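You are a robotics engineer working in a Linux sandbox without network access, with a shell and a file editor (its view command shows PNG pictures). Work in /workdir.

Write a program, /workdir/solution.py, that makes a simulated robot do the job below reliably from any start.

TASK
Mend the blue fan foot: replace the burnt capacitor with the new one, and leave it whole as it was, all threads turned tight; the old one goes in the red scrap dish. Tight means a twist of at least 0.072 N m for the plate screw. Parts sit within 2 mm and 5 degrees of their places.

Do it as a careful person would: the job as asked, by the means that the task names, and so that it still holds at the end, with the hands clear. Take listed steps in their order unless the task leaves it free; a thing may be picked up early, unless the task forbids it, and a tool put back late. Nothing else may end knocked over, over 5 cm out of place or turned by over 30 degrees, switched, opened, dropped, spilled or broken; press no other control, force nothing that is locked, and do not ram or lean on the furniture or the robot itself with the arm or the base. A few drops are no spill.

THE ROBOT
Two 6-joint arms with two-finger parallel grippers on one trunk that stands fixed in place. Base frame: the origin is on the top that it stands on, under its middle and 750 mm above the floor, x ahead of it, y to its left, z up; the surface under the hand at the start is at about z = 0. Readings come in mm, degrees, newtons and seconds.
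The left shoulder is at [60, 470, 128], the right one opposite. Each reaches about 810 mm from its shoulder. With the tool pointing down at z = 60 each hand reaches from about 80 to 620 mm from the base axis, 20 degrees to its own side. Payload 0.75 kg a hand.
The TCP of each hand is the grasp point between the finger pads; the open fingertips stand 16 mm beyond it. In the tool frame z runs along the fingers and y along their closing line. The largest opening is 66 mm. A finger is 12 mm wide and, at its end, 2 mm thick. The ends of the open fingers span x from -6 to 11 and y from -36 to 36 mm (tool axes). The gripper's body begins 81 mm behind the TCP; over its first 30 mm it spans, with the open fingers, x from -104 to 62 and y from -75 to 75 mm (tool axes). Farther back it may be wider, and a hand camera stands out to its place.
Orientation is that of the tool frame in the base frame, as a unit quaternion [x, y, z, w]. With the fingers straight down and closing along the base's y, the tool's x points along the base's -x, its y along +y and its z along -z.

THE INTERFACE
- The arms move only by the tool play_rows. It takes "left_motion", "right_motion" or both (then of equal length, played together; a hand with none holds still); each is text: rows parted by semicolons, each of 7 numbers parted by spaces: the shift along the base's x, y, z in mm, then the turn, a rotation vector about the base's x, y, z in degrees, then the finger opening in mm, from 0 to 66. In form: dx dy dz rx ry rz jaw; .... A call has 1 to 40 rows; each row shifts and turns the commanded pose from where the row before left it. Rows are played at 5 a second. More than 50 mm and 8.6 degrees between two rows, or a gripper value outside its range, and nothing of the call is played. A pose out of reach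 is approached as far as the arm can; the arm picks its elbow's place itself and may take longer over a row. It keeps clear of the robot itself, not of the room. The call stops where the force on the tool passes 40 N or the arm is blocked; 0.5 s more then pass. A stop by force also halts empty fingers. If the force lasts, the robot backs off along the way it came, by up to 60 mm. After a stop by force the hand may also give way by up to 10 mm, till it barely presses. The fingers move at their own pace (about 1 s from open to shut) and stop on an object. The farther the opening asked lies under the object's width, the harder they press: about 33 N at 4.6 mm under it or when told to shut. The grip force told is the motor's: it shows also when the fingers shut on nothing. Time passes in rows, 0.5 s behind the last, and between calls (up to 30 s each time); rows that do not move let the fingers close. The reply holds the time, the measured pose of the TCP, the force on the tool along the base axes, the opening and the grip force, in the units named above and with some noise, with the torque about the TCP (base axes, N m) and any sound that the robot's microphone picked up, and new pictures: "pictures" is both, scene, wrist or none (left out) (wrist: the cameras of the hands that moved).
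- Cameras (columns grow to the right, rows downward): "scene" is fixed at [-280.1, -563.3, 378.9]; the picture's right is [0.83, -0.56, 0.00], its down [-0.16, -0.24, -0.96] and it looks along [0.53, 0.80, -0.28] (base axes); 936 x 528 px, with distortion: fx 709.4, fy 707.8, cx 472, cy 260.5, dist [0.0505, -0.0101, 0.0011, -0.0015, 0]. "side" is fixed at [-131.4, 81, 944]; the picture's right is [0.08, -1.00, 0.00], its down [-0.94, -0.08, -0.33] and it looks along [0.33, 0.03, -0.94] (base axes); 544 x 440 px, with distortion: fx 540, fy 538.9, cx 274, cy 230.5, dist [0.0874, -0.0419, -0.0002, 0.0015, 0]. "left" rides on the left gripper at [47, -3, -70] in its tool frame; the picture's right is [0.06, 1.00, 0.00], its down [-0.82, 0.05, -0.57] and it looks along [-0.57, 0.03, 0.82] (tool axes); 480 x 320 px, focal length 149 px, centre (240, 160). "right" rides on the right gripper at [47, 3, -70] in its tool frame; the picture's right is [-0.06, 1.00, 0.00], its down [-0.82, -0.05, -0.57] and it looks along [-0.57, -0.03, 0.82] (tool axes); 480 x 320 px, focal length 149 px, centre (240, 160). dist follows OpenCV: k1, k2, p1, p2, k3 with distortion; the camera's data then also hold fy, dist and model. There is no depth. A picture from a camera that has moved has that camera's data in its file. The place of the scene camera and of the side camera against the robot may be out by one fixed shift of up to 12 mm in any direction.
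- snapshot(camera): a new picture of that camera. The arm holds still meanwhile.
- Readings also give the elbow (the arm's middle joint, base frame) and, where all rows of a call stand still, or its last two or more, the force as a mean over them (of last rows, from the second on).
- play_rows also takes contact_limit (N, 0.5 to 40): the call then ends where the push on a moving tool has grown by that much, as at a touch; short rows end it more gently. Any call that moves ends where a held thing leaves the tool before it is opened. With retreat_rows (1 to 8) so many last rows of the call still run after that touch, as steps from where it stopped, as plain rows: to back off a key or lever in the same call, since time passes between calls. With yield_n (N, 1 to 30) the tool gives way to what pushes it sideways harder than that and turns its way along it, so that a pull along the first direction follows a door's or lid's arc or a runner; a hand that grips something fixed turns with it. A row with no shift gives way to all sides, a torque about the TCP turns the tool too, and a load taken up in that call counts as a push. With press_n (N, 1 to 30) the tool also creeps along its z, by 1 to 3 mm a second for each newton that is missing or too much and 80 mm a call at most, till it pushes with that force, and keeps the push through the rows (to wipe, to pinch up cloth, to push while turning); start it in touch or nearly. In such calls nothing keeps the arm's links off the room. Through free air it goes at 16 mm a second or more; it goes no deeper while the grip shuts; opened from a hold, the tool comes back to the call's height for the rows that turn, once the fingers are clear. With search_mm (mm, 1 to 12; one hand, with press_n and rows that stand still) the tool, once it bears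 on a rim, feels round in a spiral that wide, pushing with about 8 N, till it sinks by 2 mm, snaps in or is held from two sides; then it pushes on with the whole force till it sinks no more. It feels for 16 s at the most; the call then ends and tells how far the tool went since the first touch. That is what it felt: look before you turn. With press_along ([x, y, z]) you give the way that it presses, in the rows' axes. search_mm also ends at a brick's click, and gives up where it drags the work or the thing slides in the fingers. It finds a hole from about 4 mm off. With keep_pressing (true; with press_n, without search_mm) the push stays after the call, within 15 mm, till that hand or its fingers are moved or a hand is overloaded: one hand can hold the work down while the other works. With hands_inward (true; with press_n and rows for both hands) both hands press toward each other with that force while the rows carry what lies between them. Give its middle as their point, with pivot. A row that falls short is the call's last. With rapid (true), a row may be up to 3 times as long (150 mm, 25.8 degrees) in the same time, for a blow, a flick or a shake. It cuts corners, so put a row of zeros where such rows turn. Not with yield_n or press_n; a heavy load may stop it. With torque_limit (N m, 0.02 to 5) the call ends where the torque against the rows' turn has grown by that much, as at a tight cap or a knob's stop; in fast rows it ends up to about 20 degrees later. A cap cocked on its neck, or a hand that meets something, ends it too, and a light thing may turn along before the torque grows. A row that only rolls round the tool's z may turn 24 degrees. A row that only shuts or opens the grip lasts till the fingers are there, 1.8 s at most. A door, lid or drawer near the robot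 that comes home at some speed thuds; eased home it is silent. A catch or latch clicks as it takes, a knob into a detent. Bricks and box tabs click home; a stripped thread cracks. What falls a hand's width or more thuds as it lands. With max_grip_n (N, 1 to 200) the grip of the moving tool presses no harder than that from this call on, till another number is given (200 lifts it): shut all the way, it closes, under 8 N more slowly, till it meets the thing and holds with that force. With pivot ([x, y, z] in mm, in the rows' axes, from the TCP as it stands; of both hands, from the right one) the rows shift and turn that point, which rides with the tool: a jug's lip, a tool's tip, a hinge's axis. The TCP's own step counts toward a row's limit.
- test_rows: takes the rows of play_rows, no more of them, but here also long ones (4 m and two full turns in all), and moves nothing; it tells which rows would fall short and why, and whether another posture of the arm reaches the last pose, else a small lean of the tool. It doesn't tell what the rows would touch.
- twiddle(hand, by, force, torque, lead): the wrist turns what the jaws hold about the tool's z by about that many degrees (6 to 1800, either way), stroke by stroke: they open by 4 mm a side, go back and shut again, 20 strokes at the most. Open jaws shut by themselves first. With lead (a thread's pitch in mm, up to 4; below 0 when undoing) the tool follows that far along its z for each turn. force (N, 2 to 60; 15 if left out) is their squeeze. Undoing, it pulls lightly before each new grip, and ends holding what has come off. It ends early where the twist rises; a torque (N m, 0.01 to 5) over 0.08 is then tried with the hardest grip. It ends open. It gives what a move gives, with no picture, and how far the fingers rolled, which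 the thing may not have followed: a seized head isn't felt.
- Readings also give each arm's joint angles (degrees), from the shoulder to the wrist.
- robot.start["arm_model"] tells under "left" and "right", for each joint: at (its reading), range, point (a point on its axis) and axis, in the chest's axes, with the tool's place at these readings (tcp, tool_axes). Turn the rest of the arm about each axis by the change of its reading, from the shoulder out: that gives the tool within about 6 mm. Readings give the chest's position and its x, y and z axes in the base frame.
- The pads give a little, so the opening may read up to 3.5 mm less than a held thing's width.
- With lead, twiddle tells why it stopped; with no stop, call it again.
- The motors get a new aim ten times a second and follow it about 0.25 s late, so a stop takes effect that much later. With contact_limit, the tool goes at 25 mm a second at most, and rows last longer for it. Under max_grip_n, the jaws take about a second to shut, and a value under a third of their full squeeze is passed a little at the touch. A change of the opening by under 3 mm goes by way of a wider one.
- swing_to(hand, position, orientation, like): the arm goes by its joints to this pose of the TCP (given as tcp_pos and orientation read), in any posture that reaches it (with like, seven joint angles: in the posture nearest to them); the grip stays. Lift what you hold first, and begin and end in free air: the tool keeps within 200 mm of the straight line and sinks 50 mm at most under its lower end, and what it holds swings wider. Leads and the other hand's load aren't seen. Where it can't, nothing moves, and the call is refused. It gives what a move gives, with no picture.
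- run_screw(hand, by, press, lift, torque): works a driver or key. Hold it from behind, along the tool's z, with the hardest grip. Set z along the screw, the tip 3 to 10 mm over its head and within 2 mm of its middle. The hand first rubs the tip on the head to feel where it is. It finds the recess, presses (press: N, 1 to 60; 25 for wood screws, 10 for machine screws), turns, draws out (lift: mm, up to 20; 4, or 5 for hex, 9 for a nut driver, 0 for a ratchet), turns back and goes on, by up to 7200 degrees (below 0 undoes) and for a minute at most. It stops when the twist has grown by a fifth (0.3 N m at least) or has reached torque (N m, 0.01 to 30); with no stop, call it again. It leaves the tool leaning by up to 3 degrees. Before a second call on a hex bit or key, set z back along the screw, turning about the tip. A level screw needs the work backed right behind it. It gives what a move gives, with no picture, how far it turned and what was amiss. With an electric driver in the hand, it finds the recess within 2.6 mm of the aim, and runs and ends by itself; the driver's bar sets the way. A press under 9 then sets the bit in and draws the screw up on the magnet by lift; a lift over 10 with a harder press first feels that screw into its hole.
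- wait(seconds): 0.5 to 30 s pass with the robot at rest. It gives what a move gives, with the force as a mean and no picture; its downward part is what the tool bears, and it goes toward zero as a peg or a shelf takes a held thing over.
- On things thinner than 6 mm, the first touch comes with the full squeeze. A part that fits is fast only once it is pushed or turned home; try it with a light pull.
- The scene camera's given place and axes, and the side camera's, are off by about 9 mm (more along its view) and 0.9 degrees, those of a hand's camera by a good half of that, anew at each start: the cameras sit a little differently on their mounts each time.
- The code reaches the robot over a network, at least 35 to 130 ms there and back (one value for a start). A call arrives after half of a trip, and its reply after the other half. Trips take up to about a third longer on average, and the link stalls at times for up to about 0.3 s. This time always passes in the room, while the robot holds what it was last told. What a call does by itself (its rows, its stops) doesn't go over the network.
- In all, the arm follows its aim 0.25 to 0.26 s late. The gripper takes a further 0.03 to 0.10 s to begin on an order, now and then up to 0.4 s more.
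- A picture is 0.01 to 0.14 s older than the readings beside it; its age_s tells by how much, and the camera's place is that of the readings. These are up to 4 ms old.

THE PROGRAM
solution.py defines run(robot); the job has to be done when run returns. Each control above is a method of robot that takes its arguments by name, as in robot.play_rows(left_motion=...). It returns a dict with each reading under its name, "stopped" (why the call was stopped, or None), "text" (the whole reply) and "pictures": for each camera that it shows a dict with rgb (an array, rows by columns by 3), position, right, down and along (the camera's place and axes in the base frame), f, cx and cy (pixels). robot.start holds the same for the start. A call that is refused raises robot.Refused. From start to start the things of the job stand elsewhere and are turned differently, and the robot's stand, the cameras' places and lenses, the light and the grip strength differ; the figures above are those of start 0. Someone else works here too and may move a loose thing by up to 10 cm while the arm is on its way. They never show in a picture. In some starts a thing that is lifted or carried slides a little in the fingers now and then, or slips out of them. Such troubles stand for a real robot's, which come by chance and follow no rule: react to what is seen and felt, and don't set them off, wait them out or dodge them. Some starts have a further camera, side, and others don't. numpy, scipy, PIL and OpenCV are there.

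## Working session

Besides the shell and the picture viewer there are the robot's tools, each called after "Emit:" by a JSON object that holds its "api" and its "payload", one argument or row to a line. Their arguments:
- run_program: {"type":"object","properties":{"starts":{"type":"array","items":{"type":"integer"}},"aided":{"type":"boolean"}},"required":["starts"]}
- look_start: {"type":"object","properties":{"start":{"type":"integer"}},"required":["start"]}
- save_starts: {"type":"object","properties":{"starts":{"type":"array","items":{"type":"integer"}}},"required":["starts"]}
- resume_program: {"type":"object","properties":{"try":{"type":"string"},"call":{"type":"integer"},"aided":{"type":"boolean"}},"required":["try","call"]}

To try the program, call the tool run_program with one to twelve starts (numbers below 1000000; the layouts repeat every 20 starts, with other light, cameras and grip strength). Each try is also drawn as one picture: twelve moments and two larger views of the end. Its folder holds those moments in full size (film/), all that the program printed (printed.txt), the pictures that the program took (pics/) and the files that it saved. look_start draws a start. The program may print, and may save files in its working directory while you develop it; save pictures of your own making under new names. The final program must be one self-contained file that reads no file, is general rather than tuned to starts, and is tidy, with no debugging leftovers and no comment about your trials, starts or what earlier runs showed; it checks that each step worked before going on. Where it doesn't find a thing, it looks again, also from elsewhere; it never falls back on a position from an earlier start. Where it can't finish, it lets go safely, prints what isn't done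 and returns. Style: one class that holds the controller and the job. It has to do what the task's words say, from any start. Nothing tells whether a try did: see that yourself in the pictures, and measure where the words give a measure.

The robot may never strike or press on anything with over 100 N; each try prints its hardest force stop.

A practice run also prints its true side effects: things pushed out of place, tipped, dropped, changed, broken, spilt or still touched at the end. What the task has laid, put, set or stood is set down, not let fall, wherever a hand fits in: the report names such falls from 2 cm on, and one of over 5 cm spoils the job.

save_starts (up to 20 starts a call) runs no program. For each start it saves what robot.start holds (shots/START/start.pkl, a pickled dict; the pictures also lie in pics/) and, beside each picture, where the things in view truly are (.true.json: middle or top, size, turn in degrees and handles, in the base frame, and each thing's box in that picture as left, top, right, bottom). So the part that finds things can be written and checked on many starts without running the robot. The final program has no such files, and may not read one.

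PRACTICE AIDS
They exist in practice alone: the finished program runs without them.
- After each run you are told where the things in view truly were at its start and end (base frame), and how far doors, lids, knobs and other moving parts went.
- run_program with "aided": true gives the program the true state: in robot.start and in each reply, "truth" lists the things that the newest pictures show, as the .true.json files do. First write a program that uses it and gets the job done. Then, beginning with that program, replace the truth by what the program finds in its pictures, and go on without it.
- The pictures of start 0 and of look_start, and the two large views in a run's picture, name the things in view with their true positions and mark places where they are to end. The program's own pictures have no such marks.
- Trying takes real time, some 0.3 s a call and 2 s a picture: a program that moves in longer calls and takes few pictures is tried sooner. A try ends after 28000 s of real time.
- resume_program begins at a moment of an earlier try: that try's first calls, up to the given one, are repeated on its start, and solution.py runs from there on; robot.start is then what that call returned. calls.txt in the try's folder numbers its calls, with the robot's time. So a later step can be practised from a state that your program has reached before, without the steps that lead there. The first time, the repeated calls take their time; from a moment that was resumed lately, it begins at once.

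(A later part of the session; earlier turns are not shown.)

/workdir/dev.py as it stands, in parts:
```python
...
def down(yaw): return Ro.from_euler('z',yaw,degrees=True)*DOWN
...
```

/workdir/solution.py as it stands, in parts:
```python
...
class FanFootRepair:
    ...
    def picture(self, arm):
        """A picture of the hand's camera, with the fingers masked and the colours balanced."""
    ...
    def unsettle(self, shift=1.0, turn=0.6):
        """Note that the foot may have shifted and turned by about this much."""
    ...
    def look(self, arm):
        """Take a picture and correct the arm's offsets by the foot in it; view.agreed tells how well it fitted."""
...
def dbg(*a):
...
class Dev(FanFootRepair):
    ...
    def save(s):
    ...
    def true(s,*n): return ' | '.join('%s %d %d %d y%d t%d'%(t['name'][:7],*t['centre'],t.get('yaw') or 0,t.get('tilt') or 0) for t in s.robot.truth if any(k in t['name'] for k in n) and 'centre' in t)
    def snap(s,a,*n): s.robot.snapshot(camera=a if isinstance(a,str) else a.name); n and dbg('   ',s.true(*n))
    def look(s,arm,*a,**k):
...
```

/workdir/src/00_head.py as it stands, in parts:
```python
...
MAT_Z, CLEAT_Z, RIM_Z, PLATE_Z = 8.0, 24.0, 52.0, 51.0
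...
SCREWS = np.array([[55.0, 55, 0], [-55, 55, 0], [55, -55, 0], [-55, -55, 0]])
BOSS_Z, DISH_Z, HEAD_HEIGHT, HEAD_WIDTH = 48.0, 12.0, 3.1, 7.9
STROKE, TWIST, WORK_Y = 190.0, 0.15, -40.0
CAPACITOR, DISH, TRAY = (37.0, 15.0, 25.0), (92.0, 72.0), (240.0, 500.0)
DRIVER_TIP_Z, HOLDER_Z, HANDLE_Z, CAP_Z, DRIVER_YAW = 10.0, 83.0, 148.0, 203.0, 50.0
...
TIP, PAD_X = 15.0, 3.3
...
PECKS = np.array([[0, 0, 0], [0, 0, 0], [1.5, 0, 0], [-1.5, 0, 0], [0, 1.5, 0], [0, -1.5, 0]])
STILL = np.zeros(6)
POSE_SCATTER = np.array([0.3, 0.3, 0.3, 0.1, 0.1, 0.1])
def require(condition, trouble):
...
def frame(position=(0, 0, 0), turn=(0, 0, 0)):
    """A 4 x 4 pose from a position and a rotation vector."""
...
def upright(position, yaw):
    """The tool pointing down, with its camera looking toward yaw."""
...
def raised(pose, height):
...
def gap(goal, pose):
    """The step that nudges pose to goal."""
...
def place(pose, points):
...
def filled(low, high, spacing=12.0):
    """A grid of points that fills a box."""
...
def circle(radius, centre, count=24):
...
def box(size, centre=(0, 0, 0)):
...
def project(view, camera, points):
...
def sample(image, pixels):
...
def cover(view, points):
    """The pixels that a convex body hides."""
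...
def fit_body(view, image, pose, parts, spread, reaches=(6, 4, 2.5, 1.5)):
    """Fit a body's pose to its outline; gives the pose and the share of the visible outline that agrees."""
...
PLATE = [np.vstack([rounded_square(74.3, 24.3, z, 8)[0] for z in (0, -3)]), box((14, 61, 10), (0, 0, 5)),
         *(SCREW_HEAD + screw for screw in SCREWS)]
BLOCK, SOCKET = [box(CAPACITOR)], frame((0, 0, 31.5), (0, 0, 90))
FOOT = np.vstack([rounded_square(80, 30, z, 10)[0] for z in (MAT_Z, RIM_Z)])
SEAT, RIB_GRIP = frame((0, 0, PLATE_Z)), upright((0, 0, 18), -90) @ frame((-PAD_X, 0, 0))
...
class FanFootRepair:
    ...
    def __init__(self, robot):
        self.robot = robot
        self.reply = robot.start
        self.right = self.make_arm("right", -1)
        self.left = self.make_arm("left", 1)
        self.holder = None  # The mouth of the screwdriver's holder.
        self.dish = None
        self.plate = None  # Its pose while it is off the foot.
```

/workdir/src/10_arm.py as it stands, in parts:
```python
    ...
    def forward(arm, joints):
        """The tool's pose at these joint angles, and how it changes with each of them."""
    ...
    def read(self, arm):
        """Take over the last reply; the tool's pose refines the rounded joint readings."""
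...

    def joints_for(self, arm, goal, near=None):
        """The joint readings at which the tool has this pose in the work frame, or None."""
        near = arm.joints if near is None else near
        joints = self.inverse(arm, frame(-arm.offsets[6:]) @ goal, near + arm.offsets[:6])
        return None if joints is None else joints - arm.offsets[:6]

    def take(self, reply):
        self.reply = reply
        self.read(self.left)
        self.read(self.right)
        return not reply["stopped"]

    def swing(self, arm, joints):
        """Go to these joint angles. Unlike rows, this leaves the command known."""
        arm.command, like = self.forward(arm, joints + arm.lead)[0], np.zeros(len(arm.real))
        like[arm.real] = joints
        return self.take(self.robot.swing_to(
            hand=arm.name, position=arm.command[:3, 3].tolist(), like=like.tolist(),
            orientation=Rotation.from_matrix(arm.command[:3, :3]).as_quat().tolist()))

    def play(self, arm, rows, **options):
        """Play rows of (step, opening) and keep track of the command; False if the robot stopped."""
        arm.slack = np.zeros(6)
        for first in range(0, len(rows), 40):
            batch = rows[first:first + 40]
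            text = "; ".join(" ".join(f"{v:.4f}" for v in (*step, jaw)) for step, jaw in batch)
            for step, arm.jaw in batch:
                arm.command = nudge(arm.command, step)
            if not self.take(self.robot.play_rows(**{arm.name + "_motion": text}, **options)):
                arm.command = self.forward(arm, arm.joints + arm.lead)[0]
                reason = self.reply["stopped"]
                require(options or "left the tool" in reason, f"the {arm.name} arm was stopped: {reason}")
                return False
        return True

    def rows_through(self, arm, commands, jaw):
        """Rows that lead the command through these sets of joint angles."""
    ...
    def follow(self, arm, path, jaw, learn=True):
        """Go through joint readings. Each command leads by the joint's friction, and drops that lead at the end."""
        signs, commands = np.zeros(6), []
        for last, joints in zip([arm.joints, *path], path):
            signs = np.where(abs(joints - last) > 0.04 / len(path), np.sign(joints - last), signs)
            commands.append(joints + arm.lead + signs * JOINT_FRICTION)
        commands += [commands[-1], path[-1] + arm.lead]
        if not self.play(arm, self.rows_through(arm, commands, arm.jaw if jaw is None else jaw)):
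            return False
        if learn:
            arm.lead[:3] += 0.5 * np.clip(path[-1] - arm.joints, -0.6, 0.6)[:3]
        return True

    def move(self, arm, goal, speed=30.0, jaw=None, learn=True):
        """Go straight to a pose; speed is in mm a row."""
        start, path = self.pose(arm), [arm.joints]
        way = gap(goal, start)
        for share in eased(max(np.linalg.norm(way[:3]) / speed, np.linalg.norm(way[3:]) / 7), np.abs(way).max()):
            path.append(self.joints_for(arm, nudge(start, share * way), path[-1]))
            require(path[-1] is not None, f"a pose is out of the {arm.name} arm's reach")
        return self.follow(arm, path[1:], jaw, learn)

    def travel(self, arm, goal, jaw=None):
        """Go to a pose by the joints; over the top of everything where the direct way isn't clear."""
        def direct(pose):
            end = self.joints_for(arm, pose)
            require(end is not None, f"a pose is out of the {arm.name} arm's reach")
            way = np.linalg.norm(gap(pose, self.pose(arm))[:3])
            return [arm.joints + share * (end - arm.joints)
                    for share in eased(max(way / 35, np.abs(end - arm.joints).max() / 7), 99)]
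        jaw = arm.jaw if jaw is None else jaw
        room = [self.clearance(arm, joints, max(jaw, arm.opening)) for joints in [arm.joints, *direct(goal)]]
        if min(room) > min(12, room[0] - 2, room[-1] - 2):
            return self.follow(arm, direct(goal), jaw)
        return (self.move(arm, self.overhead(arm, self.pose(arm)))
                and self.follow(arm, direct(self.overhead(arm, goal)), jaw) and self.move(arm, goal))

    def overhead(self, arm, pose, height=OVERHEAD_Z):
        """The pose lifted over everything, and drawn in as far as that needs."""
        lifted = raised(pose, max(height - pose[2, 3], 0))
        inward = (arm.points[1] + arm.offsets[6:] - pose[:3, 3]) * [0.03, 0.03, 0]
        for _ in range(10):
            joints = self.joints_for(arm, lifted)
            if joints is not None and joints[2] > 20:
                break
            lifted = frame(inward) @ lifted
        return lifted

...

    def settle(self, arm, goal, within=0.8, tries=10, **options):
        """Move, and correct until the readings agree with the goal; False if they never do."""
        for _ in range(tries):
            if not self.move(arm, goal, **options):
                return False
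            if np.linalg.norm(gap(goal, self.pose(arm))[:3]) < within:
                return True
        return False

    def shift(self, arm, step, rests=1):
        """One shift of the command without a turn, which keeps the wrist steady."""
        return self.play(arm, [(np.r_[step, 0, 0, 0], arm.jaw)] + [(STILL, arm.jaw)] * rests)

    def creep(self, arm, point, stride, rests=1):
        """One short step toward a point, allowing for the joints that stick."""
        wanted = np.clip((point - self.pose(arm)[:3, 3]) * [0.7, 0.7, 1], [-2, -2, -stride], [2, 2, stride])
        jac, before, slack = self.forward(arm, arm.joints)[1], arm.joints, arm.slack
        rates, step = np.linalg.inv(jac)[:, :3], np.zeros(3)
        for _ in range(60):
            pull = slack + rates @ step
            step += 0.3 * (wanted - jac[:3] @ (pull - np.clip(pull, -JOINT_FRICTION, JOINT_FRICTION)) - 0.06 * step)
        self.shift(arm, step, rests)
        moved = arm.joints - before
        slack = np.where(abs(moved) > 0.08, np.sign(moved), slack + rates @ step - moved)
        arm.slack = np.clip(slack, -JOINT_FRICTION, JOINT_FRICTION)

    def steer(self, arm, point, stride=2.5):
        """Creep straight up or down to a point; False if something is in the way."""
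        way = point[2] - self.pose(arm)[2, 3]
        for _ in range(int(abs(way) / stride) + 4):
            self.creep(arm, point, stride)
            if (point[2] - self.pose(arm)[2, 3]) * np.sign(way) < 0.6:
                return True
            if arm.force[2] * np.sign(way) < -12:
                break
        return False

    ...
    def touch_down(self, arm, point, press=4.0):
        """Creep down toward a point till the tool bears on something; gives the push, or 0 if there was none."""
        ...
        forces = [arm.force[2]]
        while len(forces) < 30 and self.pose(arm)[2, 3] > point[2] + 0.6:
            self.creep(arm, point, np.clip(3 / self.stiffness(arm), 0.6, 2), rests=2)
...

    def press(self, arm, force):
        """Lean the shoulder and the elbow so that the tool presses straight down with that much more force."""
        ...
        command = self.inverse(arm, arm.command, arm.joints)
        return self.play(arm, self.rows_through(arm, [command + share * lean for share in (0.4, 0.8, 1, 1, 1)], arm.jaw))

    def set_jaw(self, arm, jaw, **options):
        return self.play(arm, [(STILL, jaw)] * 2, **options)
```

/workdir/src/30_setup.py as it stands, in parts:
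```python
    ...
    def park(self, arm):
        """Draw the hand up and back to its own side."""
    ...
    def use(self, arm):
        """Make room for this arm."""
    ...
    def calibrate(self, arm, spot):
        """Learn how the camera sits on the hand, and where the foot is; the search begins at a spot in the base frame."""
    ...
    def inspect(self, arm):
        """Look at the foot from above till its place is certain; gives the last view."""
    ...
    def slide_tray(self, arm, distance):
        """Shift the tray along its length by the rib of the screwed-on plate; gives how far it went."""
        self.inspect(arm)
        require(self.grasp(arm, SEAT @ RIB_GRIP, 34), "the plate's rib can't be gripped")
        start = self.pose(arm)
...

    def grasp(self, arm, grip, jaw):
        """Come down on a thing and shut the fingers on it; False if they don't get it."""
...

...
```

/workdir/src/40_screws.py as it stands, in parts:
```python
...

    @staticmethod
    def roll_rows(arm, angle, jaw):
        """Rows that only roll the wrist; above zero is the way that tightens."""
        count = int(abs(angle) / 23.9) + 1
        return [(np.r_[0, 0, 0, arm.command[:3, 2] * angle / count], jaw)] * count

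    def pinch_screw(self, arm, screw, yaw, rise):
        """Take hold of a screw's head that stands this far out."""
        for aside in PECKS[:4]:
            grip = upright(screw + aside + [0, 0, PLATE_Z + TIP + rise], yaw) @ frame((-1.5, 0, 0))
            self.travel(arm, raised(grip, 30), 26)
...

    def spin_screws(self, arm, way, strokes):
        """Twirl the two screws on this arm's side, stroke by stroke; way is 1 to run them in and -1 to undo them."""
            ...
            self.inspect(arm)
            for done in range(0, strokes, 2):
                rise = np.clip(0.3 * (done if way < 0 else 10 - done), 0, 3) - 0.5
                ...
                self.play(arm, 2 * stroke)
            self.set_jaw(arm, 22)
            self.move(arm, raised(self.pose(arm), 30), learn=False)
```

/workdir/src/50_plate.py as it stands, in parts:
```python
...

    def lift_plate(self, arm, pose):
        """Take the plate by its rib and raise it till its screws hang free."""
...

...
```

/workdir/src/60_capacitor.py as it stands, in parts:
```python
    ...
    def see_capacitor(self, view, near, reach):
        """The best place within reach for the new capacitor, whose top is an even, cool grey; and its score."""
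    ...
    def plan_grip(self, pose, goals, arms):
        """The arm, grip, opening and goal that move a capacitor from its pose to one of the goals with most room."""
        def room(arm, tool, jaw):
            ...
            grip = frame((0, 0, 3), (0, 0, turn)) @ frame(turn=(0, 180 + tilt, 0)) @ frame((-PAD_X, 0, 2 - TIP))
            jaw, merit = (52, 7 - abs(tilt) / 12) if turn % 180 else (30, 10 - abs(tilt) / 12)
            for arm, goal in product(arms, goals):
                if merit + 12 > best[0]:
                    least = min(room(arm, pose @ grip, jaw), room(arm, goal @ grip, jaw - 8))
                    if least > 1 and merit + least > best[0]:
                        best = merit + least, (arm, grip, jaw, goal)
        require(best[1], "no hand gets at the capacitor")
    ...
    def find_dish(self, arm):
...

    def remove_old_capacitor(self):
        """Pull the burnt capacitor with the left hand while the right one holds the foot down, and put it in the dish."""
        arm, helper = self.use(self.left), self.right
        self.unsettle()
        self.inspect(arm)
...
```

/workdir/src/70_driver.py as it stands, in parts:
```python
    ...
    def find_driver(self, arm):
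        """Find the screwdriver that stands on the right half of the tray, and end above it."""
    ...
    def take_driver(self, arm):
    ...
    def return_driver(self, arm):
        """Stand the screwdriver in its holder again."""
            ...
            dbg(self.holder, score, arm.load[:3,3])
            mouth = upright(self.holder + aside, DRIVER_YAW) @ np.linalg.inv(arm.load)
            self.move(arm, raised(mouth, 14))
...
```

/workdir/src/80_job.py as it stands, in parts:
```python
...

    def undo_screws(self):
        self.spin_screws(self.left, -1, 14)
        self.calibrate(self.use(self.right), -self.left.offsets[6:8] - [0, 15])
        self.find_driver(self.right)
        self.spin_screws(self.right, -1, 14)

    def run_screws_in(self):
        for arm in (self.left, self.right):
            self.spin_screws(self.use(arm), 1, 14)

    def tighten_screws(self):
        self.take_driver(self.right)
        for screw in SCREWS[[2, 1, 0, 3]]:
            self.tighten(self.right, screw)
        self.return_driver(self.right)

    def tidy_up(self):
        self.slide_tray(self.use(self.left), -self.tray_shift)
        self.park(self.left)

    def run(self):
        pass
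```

View /workdir/tmp/m.png

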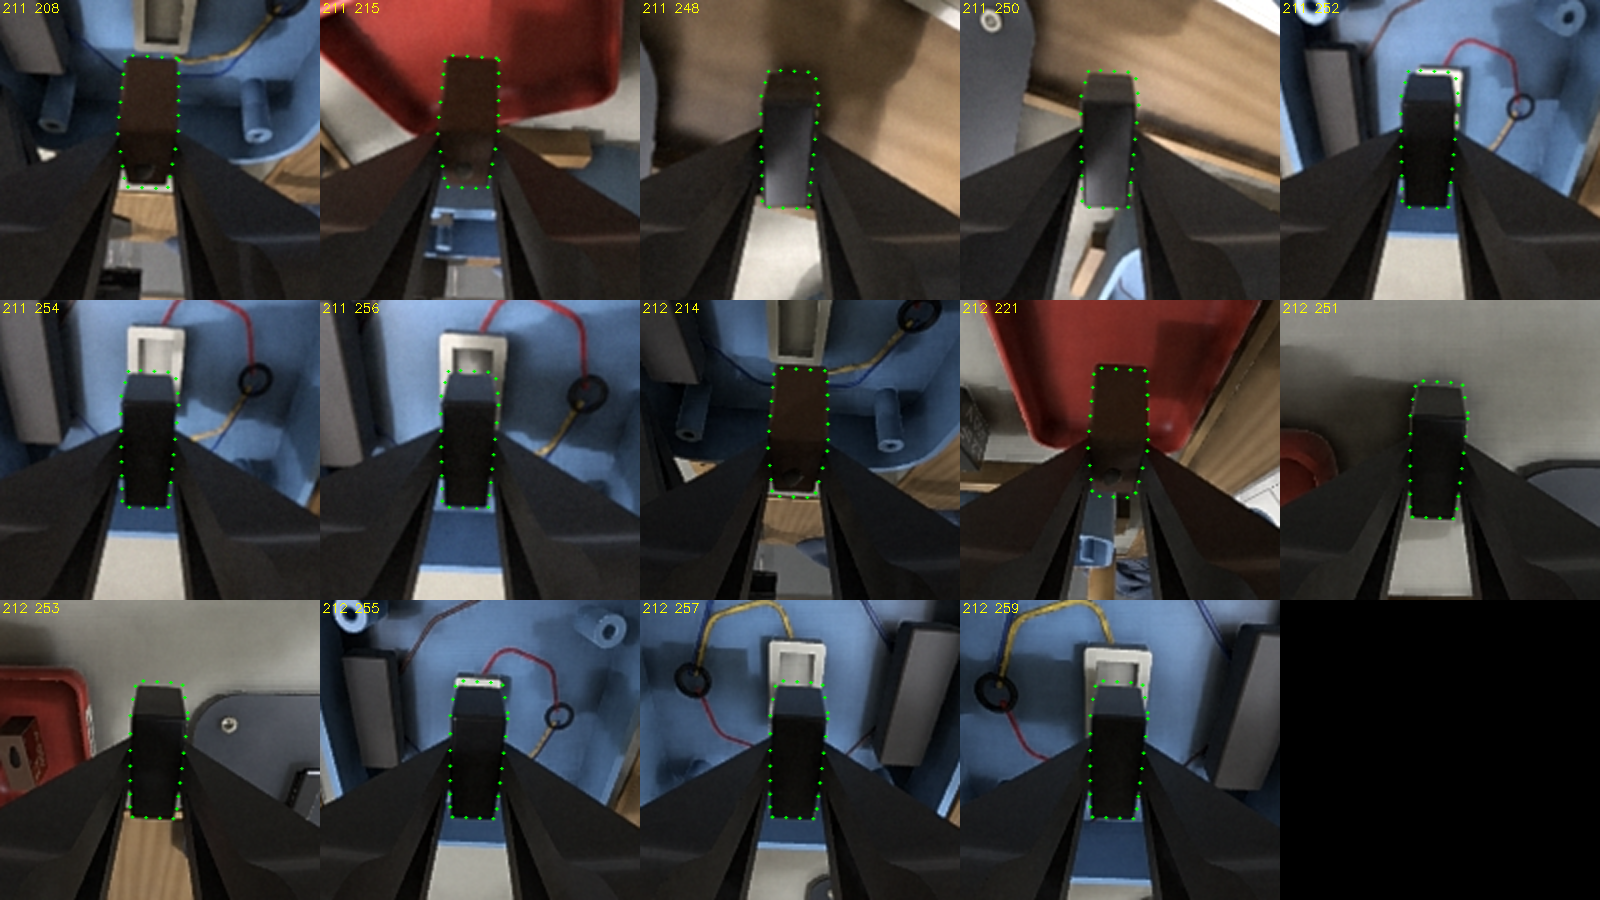

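```bash
cd /workdir && cp -r src tmp/src_033 && python3 - <<'E'
def sub(f,a,b,n=1):
    p='/workdir/src/'+f; s=open(p).read(); assert s.count(a)>=1,(f,a); s=s.replace(a,b) if n==0 else s.replace(a,b,n); open(p,'w').write(s)
def cut(f,a,b,new=''):
    p='/workdir/src/'+f; s=open(p).read(); i=s.index(a); j=s.index(b,i) if b else len(s); open(p,'w').write(s[:i]+new+s[j:])
open('/workdir/ed.py','w').write('''def sub(f,a,b,n=1):
    p='/workdir/src/'+f; s=open(p).read(); assert s.count(a)>=1,(f,a); s=s.replace(a,b) if n==0 else s.replace(a,b,n); open(p,'w').write(s)
def cut(f,a,b,new=''):
    p='/workdir/src/'+f; s=open(p).read(); i=s.index(a); j=s.index(b,i) if b else len(s); open(p,'w').write(s[:i]+new+s[j:])
''')
sub('00_head.py','''        self.plate = None  # Its pose while it is off the foot.
''','''        self.plate = None  # Its pose while it is off the foot.
        self.plate_level = None  # The height at which the fingertips meet the seated plate.
        self.tray_shift = 0.0
        self.sounds = ""
''')
sub('10_arm.py','''    def joints_for(''','''    def held(self, arm):
        """The pose of the hand's load, or of the empty hand."""
        return self.pose(arm) if arm.load is None else self.pose(arm) @ arm.load

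    def joints_for(''')
sub('10_arm.py','''        self.reply = reply
''','''        self.reply = reply
        self.sounds += str(reply.get("heard") or "")
''')
sub('10_arm.py','''; False if the robot stopped."""''','''; False if a torque limit ended them."""''')
sub('10_arm.py','''require(options or "left the tool" in reason,''','''require("torque" in reason,''')
cut('10_arm.py','        if not self.play(arm, self.rows_through(arm, commands','    def move(','''        self.play(arm, self.rows_through(arm, commands, arm.jaw if jaw is None else jaw))
        if learn:
            arm.lead[:3] += 0.5 * np.clip(path[-1] - arm.joints, -0.6, 0.6)[:3]

''')
sub('10_arm.py','''        return self.follow(arm, path[1:], jaw, learn)
''','''        self.follow(arm, path[1:], jaw, learn)

    def carry(self, arm, goal, speed=25.0, learn=True):
        """Move the load straight to a pose."""
        self.move(arm, goal @ np.linalg.inv(arm.load), speed, learn=learn)
''')
cut('10_arm.py','            return self.follow(arm, direct(goal), jaw)','    def overhead','''            self.follow(arm, direct(goal), jaw)
        else:
            self.move(arm, self.overhead(arm, self.pose(arm)))
            self.follow(arm, direct(self.overhead(arm, goal)), jaw)
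            self.move(arm, goal)

''')
cut('10_arm.py','    def settle(','    def creep(')
sub('10_arm.py','''One short step toward a point, allowing for the joints that stick."""
        wanted = np.clip((point - self.pose(arm)[:3, 3])''','''One short step of the load or the empty hand toward a point, allowing for the joints that stick."""
        wanted = np.clip((point - self.held(arm)[:3, 3])''')
sub('10_arm.py','self.shift(arm, step, rests)','self.play(arm, [(np.r_[step, 0, 0, 0], arm.jaw)] + [(STILL, arm.jaw)] * rests)')
sub('10_arm.py','way = point[2] - self.pose(arm)[2, 3]','way = point[2] - self.held(arm)[2, 3]')
sub('10_arm.py','if (point[2] - self.pose(arm)[2, 3])','if (point[2] - self.held(arm)[2, 3])')
sub('10_arm.py','and self.pose(arm)[2, 3] > point[2]','and self.held(arm)[2, 3] > point[2]')
sub('10_arm.py','return self.play(arm, self.rows_through(arm, [command','self.play(arm, self.rows_through(arm, [command')
cut('10_arm.py','    def set_jaw',None,'''    def set_jaw(self, arm, jaw):
        self.play(arm, [(STILL, jaw)] * 2)
''')
sub('10_arm.py','return self.take(self.robot.swing_to','self.take(self.robot.swing_to')
sub('30_setup.py','self.grasp(arm, SEAT @ RIB_GRIP, 34)','self.grasp(arm, SEAT @ RIB_GRIP, 34, RIB_WIDTH)')
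cut('30_setup.py','    def grasp(',None,'''    def grasp(self, arm, grip, jaw, width):
        """Come down on a thing of this width and shut the fingers on it; False if they don't get it."""
        self.travel(arm, raised(grip, 35), jaw)
        self.move(arm, raised(grip, 14), 15)
        if self.steer(arm, grip[:3, 3]):
            self.set_jaw(arm, 0)
            if abs(arm.opening + 0.5 - width) < 2:
                return True
        self.set_jaw(arm, jaw)
        self.move(arm, raised(grip, 35))
        return False

    def see_load(self, arm, parts, reaches):
        """Find anew how the load sits between the fingers."""
        view, pads = self.picture(arm), self.pose(arm) @ frame((PAD_X, 0, TIP - 4))
        inside = np.linalg.inv(pads) @ self.held(arm)
        found, agreed = fit_body(view, view.colour, pads, [place(inside, part) for part in parts],
                                 (4, 0.1, 3, 1, 3, 1), reaches)
        dbg('#%d' % self.robot.n, 'load %.2f' % agreed, gap(np.linalg.inv(pads) @ found, np.eye(4)))
        if agreed > 0.5:
            arm.load = np.linalg.inv(self.pose(arm)) @ found @ inside

    def release(self, arm, push, jaw):
        """Take the push off a thing that has been set down, let go of it and rise."""
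        self.press(arm, -push)
        self.set_jaw(arm, jaw)
        arm.load = None
        self.move(arm, raised(self.pose(arm), 30), 10, learn=False)

    def lower(self, arm, goal):
        """Bring the load down at a pose till it bears on something; gives the push."""
        self.carry(arm, raised(goal, 20), 15)
        self.steer(arm, raised(goal, 5)[:3, 3], 3)
        return self.touch_down(arm, raised(goal, -12)[:3, 3], 3)
''')
sub('00_head.py','BOSS_Z, DISH_Z, HEAD_HEIGHT, HEAD_WIDTH = 48.0, 12.0, 3.1, 7.9','BOSS_Z, DISH_Z, HEAD_HEIGHT, HEAD_WIDTH, RIB_WIDTH = 48.0, 12.0, 3.1, 7.9, 14.0')
cut('40_screws.py','    @staticmethod','    def pinch_screw','''    @staticmethod
    def roll_steps(arm, pivot, angle, count):
        """Steps that roll the hand about a pivot given in its own frame; above zero is the way that tightens."""
        poses = [arm.command @ pivot @ frame(turn=(0, 0, turn)) @ np.linalg.inv(pivot)
                 for turn in np.linspace(0, angle, count + 1)]
        return [gap(*pair) for pair in zip(poses[1:], poses)]

''')
cut('40_screws.py','            grip = upright(screw + aside','            self.unsettle()','''            grip = upright(screw + aside + [0, 0, PLATE_Z + TIP + rise], yaw) @ frame((-VAR[0], 0, 0))
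            if self.grasp(arm, grip, 26, HEAD_WIDTH):
                return
''')
cut('40_screws.py','            for done in range','            self.set_jaw(arm, 22)','''            for done in strokes[::2]:
                rise = np.clip(0.3 * (done if way < 0 else 10 - done), 0, 3) - 0.5
                if abs(arm.opening - HEAD_WIDTH) > 1.5:
                    self.set_jaw(arm, 26)
                    self.pinch_screw(arm, screw, -20 * arm.side + way * STROKE / 2, rise)
                lift = np.clip(PLATE_Z + TIP + rise - self.pose(arm)[2, 3], -0.8, 0.8)
                steps = self.roll_steps(arm, frame((VAR[1], 0, 0)), way * STROKE, 8)
                stroke = ([(step, 0) for step in steps] + [(STILL, 0), (STILL, 16)]
                          + [(-step, 16) for step in steps[::-1]] + [(np.r_[0, 0, lift / 2, 0, 0, 0], 16), (STILL, 0)])
                self.play(arm, 2 * stroke, rapid=True)
''')
cut('50_plate.py','    def lift_plate',None,'''    def feel_plate(self, arm):
        """The height, by the joints alone, at which the fingertips meet the plate beside its rib."""
        grip = SEAT @ RIB_GRIP
        self.travel(arm, raised(grip, 20), 34)
        self.move(arm, raised(grip, 7), 10)
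        push = self.touch_down(arm, raised(grip, -9)[:3, 3], 3)
        level = self.forward(arm, arm.joints)[0][2, 3]
        self.release(arm, push, 34)
        dbg('#%d' % self.robot.n, 'level', level, self.plate_level, self.true('bottom'))
        return level

    def lift_plate(self, arm, pose):
        """Take the plate by its rib and raise it till its screws hang free."""
        require(self.grasp(arm, pose @ RIB_GRIP, 34, RIB_WIDTH), "the plate's rib can't be gripped")
        arm.load = np.linalg.inv(RIB_GRIP)
        self.steer(arm, raised(self.held(arm), 18)[:3, 3], 3)
        self.set_jaw(arm, 0)

    def plate_is_free(self, arm):
        """Move the lifted plate aside and see whether the foot's rim stays behind."""
        self.carry(arm, frame((-30, 0, 20)) @ SEAT, 10)
        view = self.picture(arm)
        rim = project(view, view.camera, filled((68, 0, RIM_Z), (87, 40, RIM_Z), 2))
        dbg('#%d' % self.robot.n, 'rim', np.average(sample(view.blue, rim)))
        return sample(view.blue, rim).mean() > 0.15

    def take_plate_off(self):
        """Rest the plate across a corner of the tray, where its screws can hang down."""
        arm = self.use(self.left)
        self.find_dish(arm)
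        for heaviest in (4.0, 6.0, 12.0):
            self.unsettle()
            self.inspect(self.use(arm))
            self.lift_plate(arm, SEAT)
            dbg('weight', arm.force, self.true('blue fan'))
            if -arm.force[2] < heaviest and self.plate_is_free(arm):
                break
            self.release(arm, self.lower(arm, SEAT), 22)
            self.spin_screws(arm, -1, range(8, 14))
            self.spin_screws(self.use(self.right), -1, range(8, 14))
        else:
            raise RuntimeError("the plate doesn't come free")
        self.plate = frame((-97 * np.sign(self.dish[0, 3]), 232, 16))
        self.carry(arm, raised(self.plate, 55))
        self.see_load(arm, PLATE, WIDE)
        self.release(arm, self.lower(arm, self.plate), 22)

    def put_plate_back(self):
        arm = self.use(self.left)
        self.unsettle()
        self.inspect(arm)
        self.travel(arm, frame((0, 20, 70)) @ self.plate @ RIB_GRIP, 66)
        view = self.picture(arm)
        self.plate, agreed = fit_body(view, view.colour, self.plate, PLATE[:2], (5, 5, 3, 2, 2, 3), WIDE)
        dbg('rest plate %.2f' % agreed, gap(self.plate, np.eye(4)))
        self.lift_plate(arm, self.plate)
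        self.move(arm, raised(self.pose(arm), 42), 15)
        for aside in PECKS:
            self.see_load(arm, PLATE, WIDE)
            self.carry(arm, raised(SEAT, 22))
            self.see_load(arm, PLATE, WIDE)
            self.release(arm, self.lower(arm, frame(aside) @ SEAT), 22)
            self.plate = None
            if self.feel_plate(arm) < self.plate_level + 1.2:
                return
            self.unsettle()
            self.inspect(arm)
            self.lift_plate(arm, raised(SEAT, 2))
        raise RuntimeError("the plate doesn't go into its seat")
''')
sub('00_head.py','STILL = np.zeros(6)','WIDE, NARROW = (10, 6, 4, 2.5, 1.5), (4, 2.5, 1.5)  # How many pixels away the rounds of a fit look for edges.\nSTILL = np.zeros(6)')
cut('60_capacitor.py','    def remove_old_capacitor',None,'''    def pull_old_capacitor(self):
        """Pull the burnt capacitor with the left hand while the right one holds the foot down."""
        arm, helper = self.use(self.left), self.right
        self.unsettle()
        self.inspect(arm)
        grip = frame((0, 0, 38.5), (-30, 0, 0)) @ upright((0, 0, 0), -90) @ frame((-PAD_X, 0, -10))
        self.move(arm, frame((0, 200, 120)) @ grip, jaw=34)
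        self.inspect(helper)
        wall = frame((-77.5, -45, 42), (25, 0, 0)) @ upright((0, 0, 0), 90) @ frame((-PAD_X, 0, 0))
        self.move(helper, raised(wall, 43), jaw=30)
        self.move(helper, raised(wall, 5), 10, learn=False)
        self.set_jaw(helper, 0)
        require(helper.opening > 2, "the foot can't be held down")
        require(self.grasp(arm, grip, 34, CAPACITOR[1]), "the burnt capacitor can't be gripped")
        arm.load = np.linalg.inv(grip) @ SOCKET
        self.move(arm, raised(self.pose(arm), 24), 3, learn=False)
        self.carry(arm, raised(SOCKET, 50), 15)
        require(arm.opening > 10, "the burnt capacitor slipped out of the hand")
        self.set_jaw(helper, 30)
        self.move(helper, raised(wall, 60), learn=False)
        self.park(helper)

    def scrap_old_capacitor(self):
        arm = self.left
        for _ in range(3):
            goal = frame(np.r_[self.dish[:2, 3], DISH_Z + CAPACITOR[2] / 2] - SOCKET[:3, 3]) @ SOCKET
            self.carry(arm, raised(goal, 57))
            view = self.picture(arm)
            floor = project(view, view.camera, circle(24, np.r_[goal[:2, 3], DISH_Z]))
            visible = sample(view.free * (1 - cover(view, place(self.held(arm), 1.2 * BLOCK[0]))), floor) > 0.5
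            dbg('#%d' % self.robot.n, 'dish', visible.sum(), np.mean(sample(view.red, floor[visible]) > 0.04))
            if np.mean(sample(view.red, floor[visible]) > 0.04) > 0.8:
                self.release(arm, self.lower(arm, goal), 28)
                return
            self.find_dish(arm)
        raise RuntimeError("the red dish doesn't stay in one place")

    def spot_capacitor(self, arm, near, reach, least):
        """Take a picture and fit the new capacitor's top near a place; None if it isn't there."""
        view = self.picture(arm)
        pose, score = self.see_capacitor(view, near, reach)
        dbg('#%d' % self.robot.n, 'spot %.1f' % score, pose is not None and gap(pose, np.eye(4)))
        if score < least:
            return None
        pose, agreed = fit_body(view, view.colour, pose, BLOCK[1:], (2, 2, 0.5, 0.1, 0.1, 5), (2.5, 1.5, 1.5))
        dbg('     fit %.2f' % agreed, gap(pose, np.eye(4)), self.true('new cap'))
        return pose if agreed > 0.5 else None

    def pick_capacitor(self, goals):
        """Search the table for the new capacitor and pick it up; gives the arm and the goal that suits its grip."""
        for scout, x, y in 2 * ((self.left, 40, 130), (self.left, 110, 30), (self.right, 10, -150),
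                                (self.right, 100, -60), (self.right, -20, -240), (self.left, 60, 230)):
            self.travel(self.use(scout), upright((x, y, 255 if abs(y) > 100 else 170), -90 * scout.side), 66)
            pose = self.spot_capacitor(scout, (x, y), 150, 1.7)
            if pose is None:
                continue
            arm, grip, width, goal = self.plan_grip(pose, goals, (self.left, self.right))
            dbg('plan', arm.name, width, Rotation.from_matrix((grip @ frame(turn=(0, 180, 0)))[:3, :3]).as_euler('ZYX', degrees=True))
            for height in (70, 35):
                self.travel(self.use(arm), raised(pose @ grip, height), 66)
                seen = self.spot_capacitor(arm, pose[:3, 3], 25, 2.2)
                if seen is not None:
                    pose = min((seen, seen @ frame(turn=(0, 0, 180))), key=lambda p: abs(gap(p, pose)[5]))
            if seen is not None and self.grasp(arm, pose @ grip, width + 15, width):
                arm.load = np.linalg.inv(grip)
                self.move(arm, raised(self.pose(arm), 70), 15)
                return arm, goal
        raise RuntimeError("the new capacitor isn't found")

    def fit_new_capacitor(self):
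        arm, goal = self.pick_capacitor([SOCKET, SOCKET @ frame(turn=(0, 0, 180))])
        self.sounds = ""
        for aside in PECKS:
            self.travel(arm, raised(goal, 55) @ np.linalg.inv(arm.load))
            self.unsettle()
            self.inspect(arm)
            self.see_load(arm, BLOCK, NARROW)
            self.travel(arm, raised(goal, 50) @ np.linalg.inv(arm.load))
            self.look(arm)
            self.carry(arm, raised(goal, 25), 15)
            self.steer(arm, goal[:3, 3] + aside + [0, 0, 13])
            dbg('above', self.held(arm)[:3, 3], self.true('new cap', 'blue fan'))
            push = self.touch_down(arm, goal[:3, 3] + aside - [0, 0, 5], 5)
            while self.held(arm)[2, 3] < goal[2, 3] + 5 and push < (12 if "snap" in self.sounds else 25):
                self.press(arm, 7)
                push += 7
            dbg('peck', push, self.held(arm)[:3, 3], self.true('new cap', 'blue fan'))
            if "snap" in self.sounds:
                self.release(arm, push, arm.opening + 12)
                return
            self.press(arm, -push)
            self.carry(arm, raised(goal, 25), 10, learn=False)
        raise RuntimeError("the new capacitor doesn't snap into its socket")
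''')
sub('60_capacitor.py','''The arm, grip, opening and goal''','''The arm, grip, width and goal''')
sub('60_capacitor.py','jaw, merit = (52, 7 - abs(tilt) / 12) if turn % 180 else (30, 10 - abs(tilt) / 12)','width, merit = (CAPACITOR[0], 7 - abs(tilt) / 12) if turn % 180 else (CAPACITOR[1], 10 - abs(tilt) / 12)')
sub('60_capacitor.py','room(arm, pose @ grip, jaw), room(arm, goal @ grip, jaw - 8)','room(arm, pose @ grip, width + 15), room(arm, goal @ grip, width + 11)')
sub('60_capacitor.py','(arm, grip, jaw, goal)','(arm, grip, width, goal)')
sub('00_head.py','BLOCK, SOCKET = [box(CAPACITOR)],','BLOCK, SOCKET = [box(CAPACITOR), box(CAPACITOR)[1::2]],')
cut('70_driver.py','            mouth = upright(self.holder + aside',None,'''            mouth = frame(self.holder + aside) @ upright((0, 0, 0), DRIVER_YAW)
            self.carry(arm, raised(mouth, 14))
            self.steer(arm, raised(mouth, 3)[:3, 3])
            if not self.touch_down(arm, raised(mouth, -7)[:3, 3], 6):
                break
            self.carry(arm, raised(mouth, 14))
        else:
            raise RuntimeError("the screwdriver doesn't go into its holder")
        home = raised(mouth, DRIVER_TIP_Z - HOLDER_Z)
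        self.carry(arm, raised(home, 4), 6, learn=False)
        self.touch_down(arm, raised(home, -2)[:3, 3])
        self.set_jaw(arm, 66)
        arm.load = None
        self.move(arm, self.overhead(arm, self.pose(arm)), 20)

    def tighten(self, arm, screw):
        """Set the driver into a screw and turn till the twist is well over what is asked."""
        for aside in PECKS:
            head = upright(screw + aside + [0, 0, PLATE_Z + HEAD_HEIGHT], 115)
            self.travel(arm, raised(head, 22) @ np.linalg.inv(arm.load))
            self.unsettle(0.6, 0.3)
            self.look(arm)
            self.carry(arm, raised(head, 14))
            self.steer(arm, raised(head, 3)[:3, 3])
            push = self.touch_down(arm, raised(head, -8)[:3, 3], 3)
            self.press(arm, 8)
            j = arm.joints[5]; p0 = self.held(arm)[:3, 3] - screw
            free = self.play(arm, [(step, 0) for step in self.roll_steps(arm, arm.load, 180, 30)], torque_limit=TWIST)
            astray = np.linalg.norm(self.held(arm)[:2, 3] - screw[:2])
            dbg('#%d' % self.robot.n, 'tighten', screw[:2], p0, self.held(arm)[:3, 3] - screw, not free, '%.0f' % (arm.joints[5] - j))
            if free:
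                self.press(arm, -8 - push)
            self.move(arm, raised(self.pose(arm), 28), learn=False)
            self.swing(arm, arm.joints)
            if not free and astray < 4.5:
                return
        raise RuntimeError("a screw doesn't get tight")
''')
cut('80_job.py','    def undo_screws',None,'''    def undo_screws(self):
        self.plate_level = self.feel_plate(self.left)
        self.spin_screws(self.left, -1, range(16))
        self.calibrate(self.use(self.right), -self.left.offsets[6:8] - [0, 15])
        self.find_driver(self.right)
        self.spin_screws(self.right, -1, range(16))

    def run_screws_in(self):
        for arm in (self.left, self.right):
            self.spin_screws(self.use(arm), 1, range(14))

    def tighten_screws(self):
        self.take_driver(self.right)
        for screw in SCREWS[[2, 1, 0, 3]]:
            self.tighten(self.right, screw)
        self.return_driver(self.right)

    def tidy_up(self):
        self.slide_tray(self.use(self.left), -self.tray_shift)
        self.park(self.left)

    def run(self):
        pass
''')
E
cat > e.py <<'E'
STEPS='get_ready undo_screws take_plate_off pull_old_capacitor scrap_old_capacitor fit_new_capacitor put_plate_back run_screws_in tighten_screws tidy_up'.split()
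S=int(os.getcwd().split('start')[-1]) if 'start' in os.getcwd() else 0
VAR=(3.0,3.0) if S<220 else (2.5,1.5)
def main(d):
    d.stage=getattr(d,'stage',0)
    while d.stage<len(STEPS):
        try: getattr(d,STEPS[d.stage])()
        except Exception:
            dbg('FAIL',' < '.join('%s:%d'%(f.name,f.lineno) for f in traceback.extract_tb(__import__('sys').exc_info()[2])[::-1]),traceback.format_exc().split('\n')[-2]); d.snap('scene'); d.snap('left'); d.snap('right','plate','capac','blue fan','driver'); return
        d.stage+=1; d.snap('scene'); dbg('#%d'%d.robot.n,'DONE',STEPS[d.stage-1],d.reply['t'],d.true('plate','capac','blue fan')); d.save()
E
./mk.sh e.py; python3 -m pyflakes solution.py 2>&1 | head
```

```text
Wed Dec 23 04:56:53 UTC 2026
python3.13: No module named pyflakes
```

```bash
cd /workdir && cat > chk.py <<'E'
import ast,builtins,sys,re
src=open(sys.argv[1]).read(); t=ast.parse(src)
import symtable
top=symtable.symtable(src,'x','exec'); G={s.get_name() for s in top.get_symbols() if s.is_assigned() or s.is_imported() or s.is_namespace()}
def walk(tb):
    for s in tb.get_symbols():
        if s.is_global() and s.get_name() not in G and not hasattr(builtins,s.get_name()): print('undefined',s.get_name(),'in',tb.get_name())
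        if tb.get_type()=='function' and s.is_local() and not s.is_referenced() and s.get_name() not in('_','self') and len(re.findall(r'\b%s\b'%re.escape(s.get_name()),seg.get(tb.get_name(),'x x')))==1: print('unused',s.get_name(),'in',tb.get_name())
    for c in tb.get_children(): walk(c)
seg={n.name:ast.get_source_segment(src,n) for n in ast.walk(t) if isinstance(n,ast.FunctionDef)}
walk(top)
M=set(seg)|set(re.findall(r'self\.(\w+)(?:, \w+)? =',src))
print('no attr',set(re.findall(r'self\.(\w+)',src))-M,'| once',[n for n in G|set(seg) if len(re.findall(r'\b%s\b'%n,src))==1 and n!='__init__'])
print('long',[i+1 for i,l in enumerate(src.split('\n')) if len(l)>120])
E
python3 chk.py core.py
```

```text
undefined dbg in see_load
undefined VAR in pinch_screw
undefined VAR in spin_screws
undefined dbg in feel_plate
undefined dbg in plate_is_free
undefined dbg in take_plate_off
undefined dbg in put_plate_back
undefined dbg in scrap_old_capacitor
undefined dbg in spot_capacitor
undefined dbg in pick_capacitor
undefined dbg in fit_new_capacitor
undefined dbg in return_driver
undefined dbg in tighten
no attr {'true'} | once ['pull_old_capacitor', 'put_plate_back', 'tighten_screws', 'undo_screws', 'run_screws_in', 'take_plate_off', 'tidy_up', 'fit_new_capacitor', 'scrap_old_capacitor', 'get_ready']
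long [459, 692, 1009, 1125]
```

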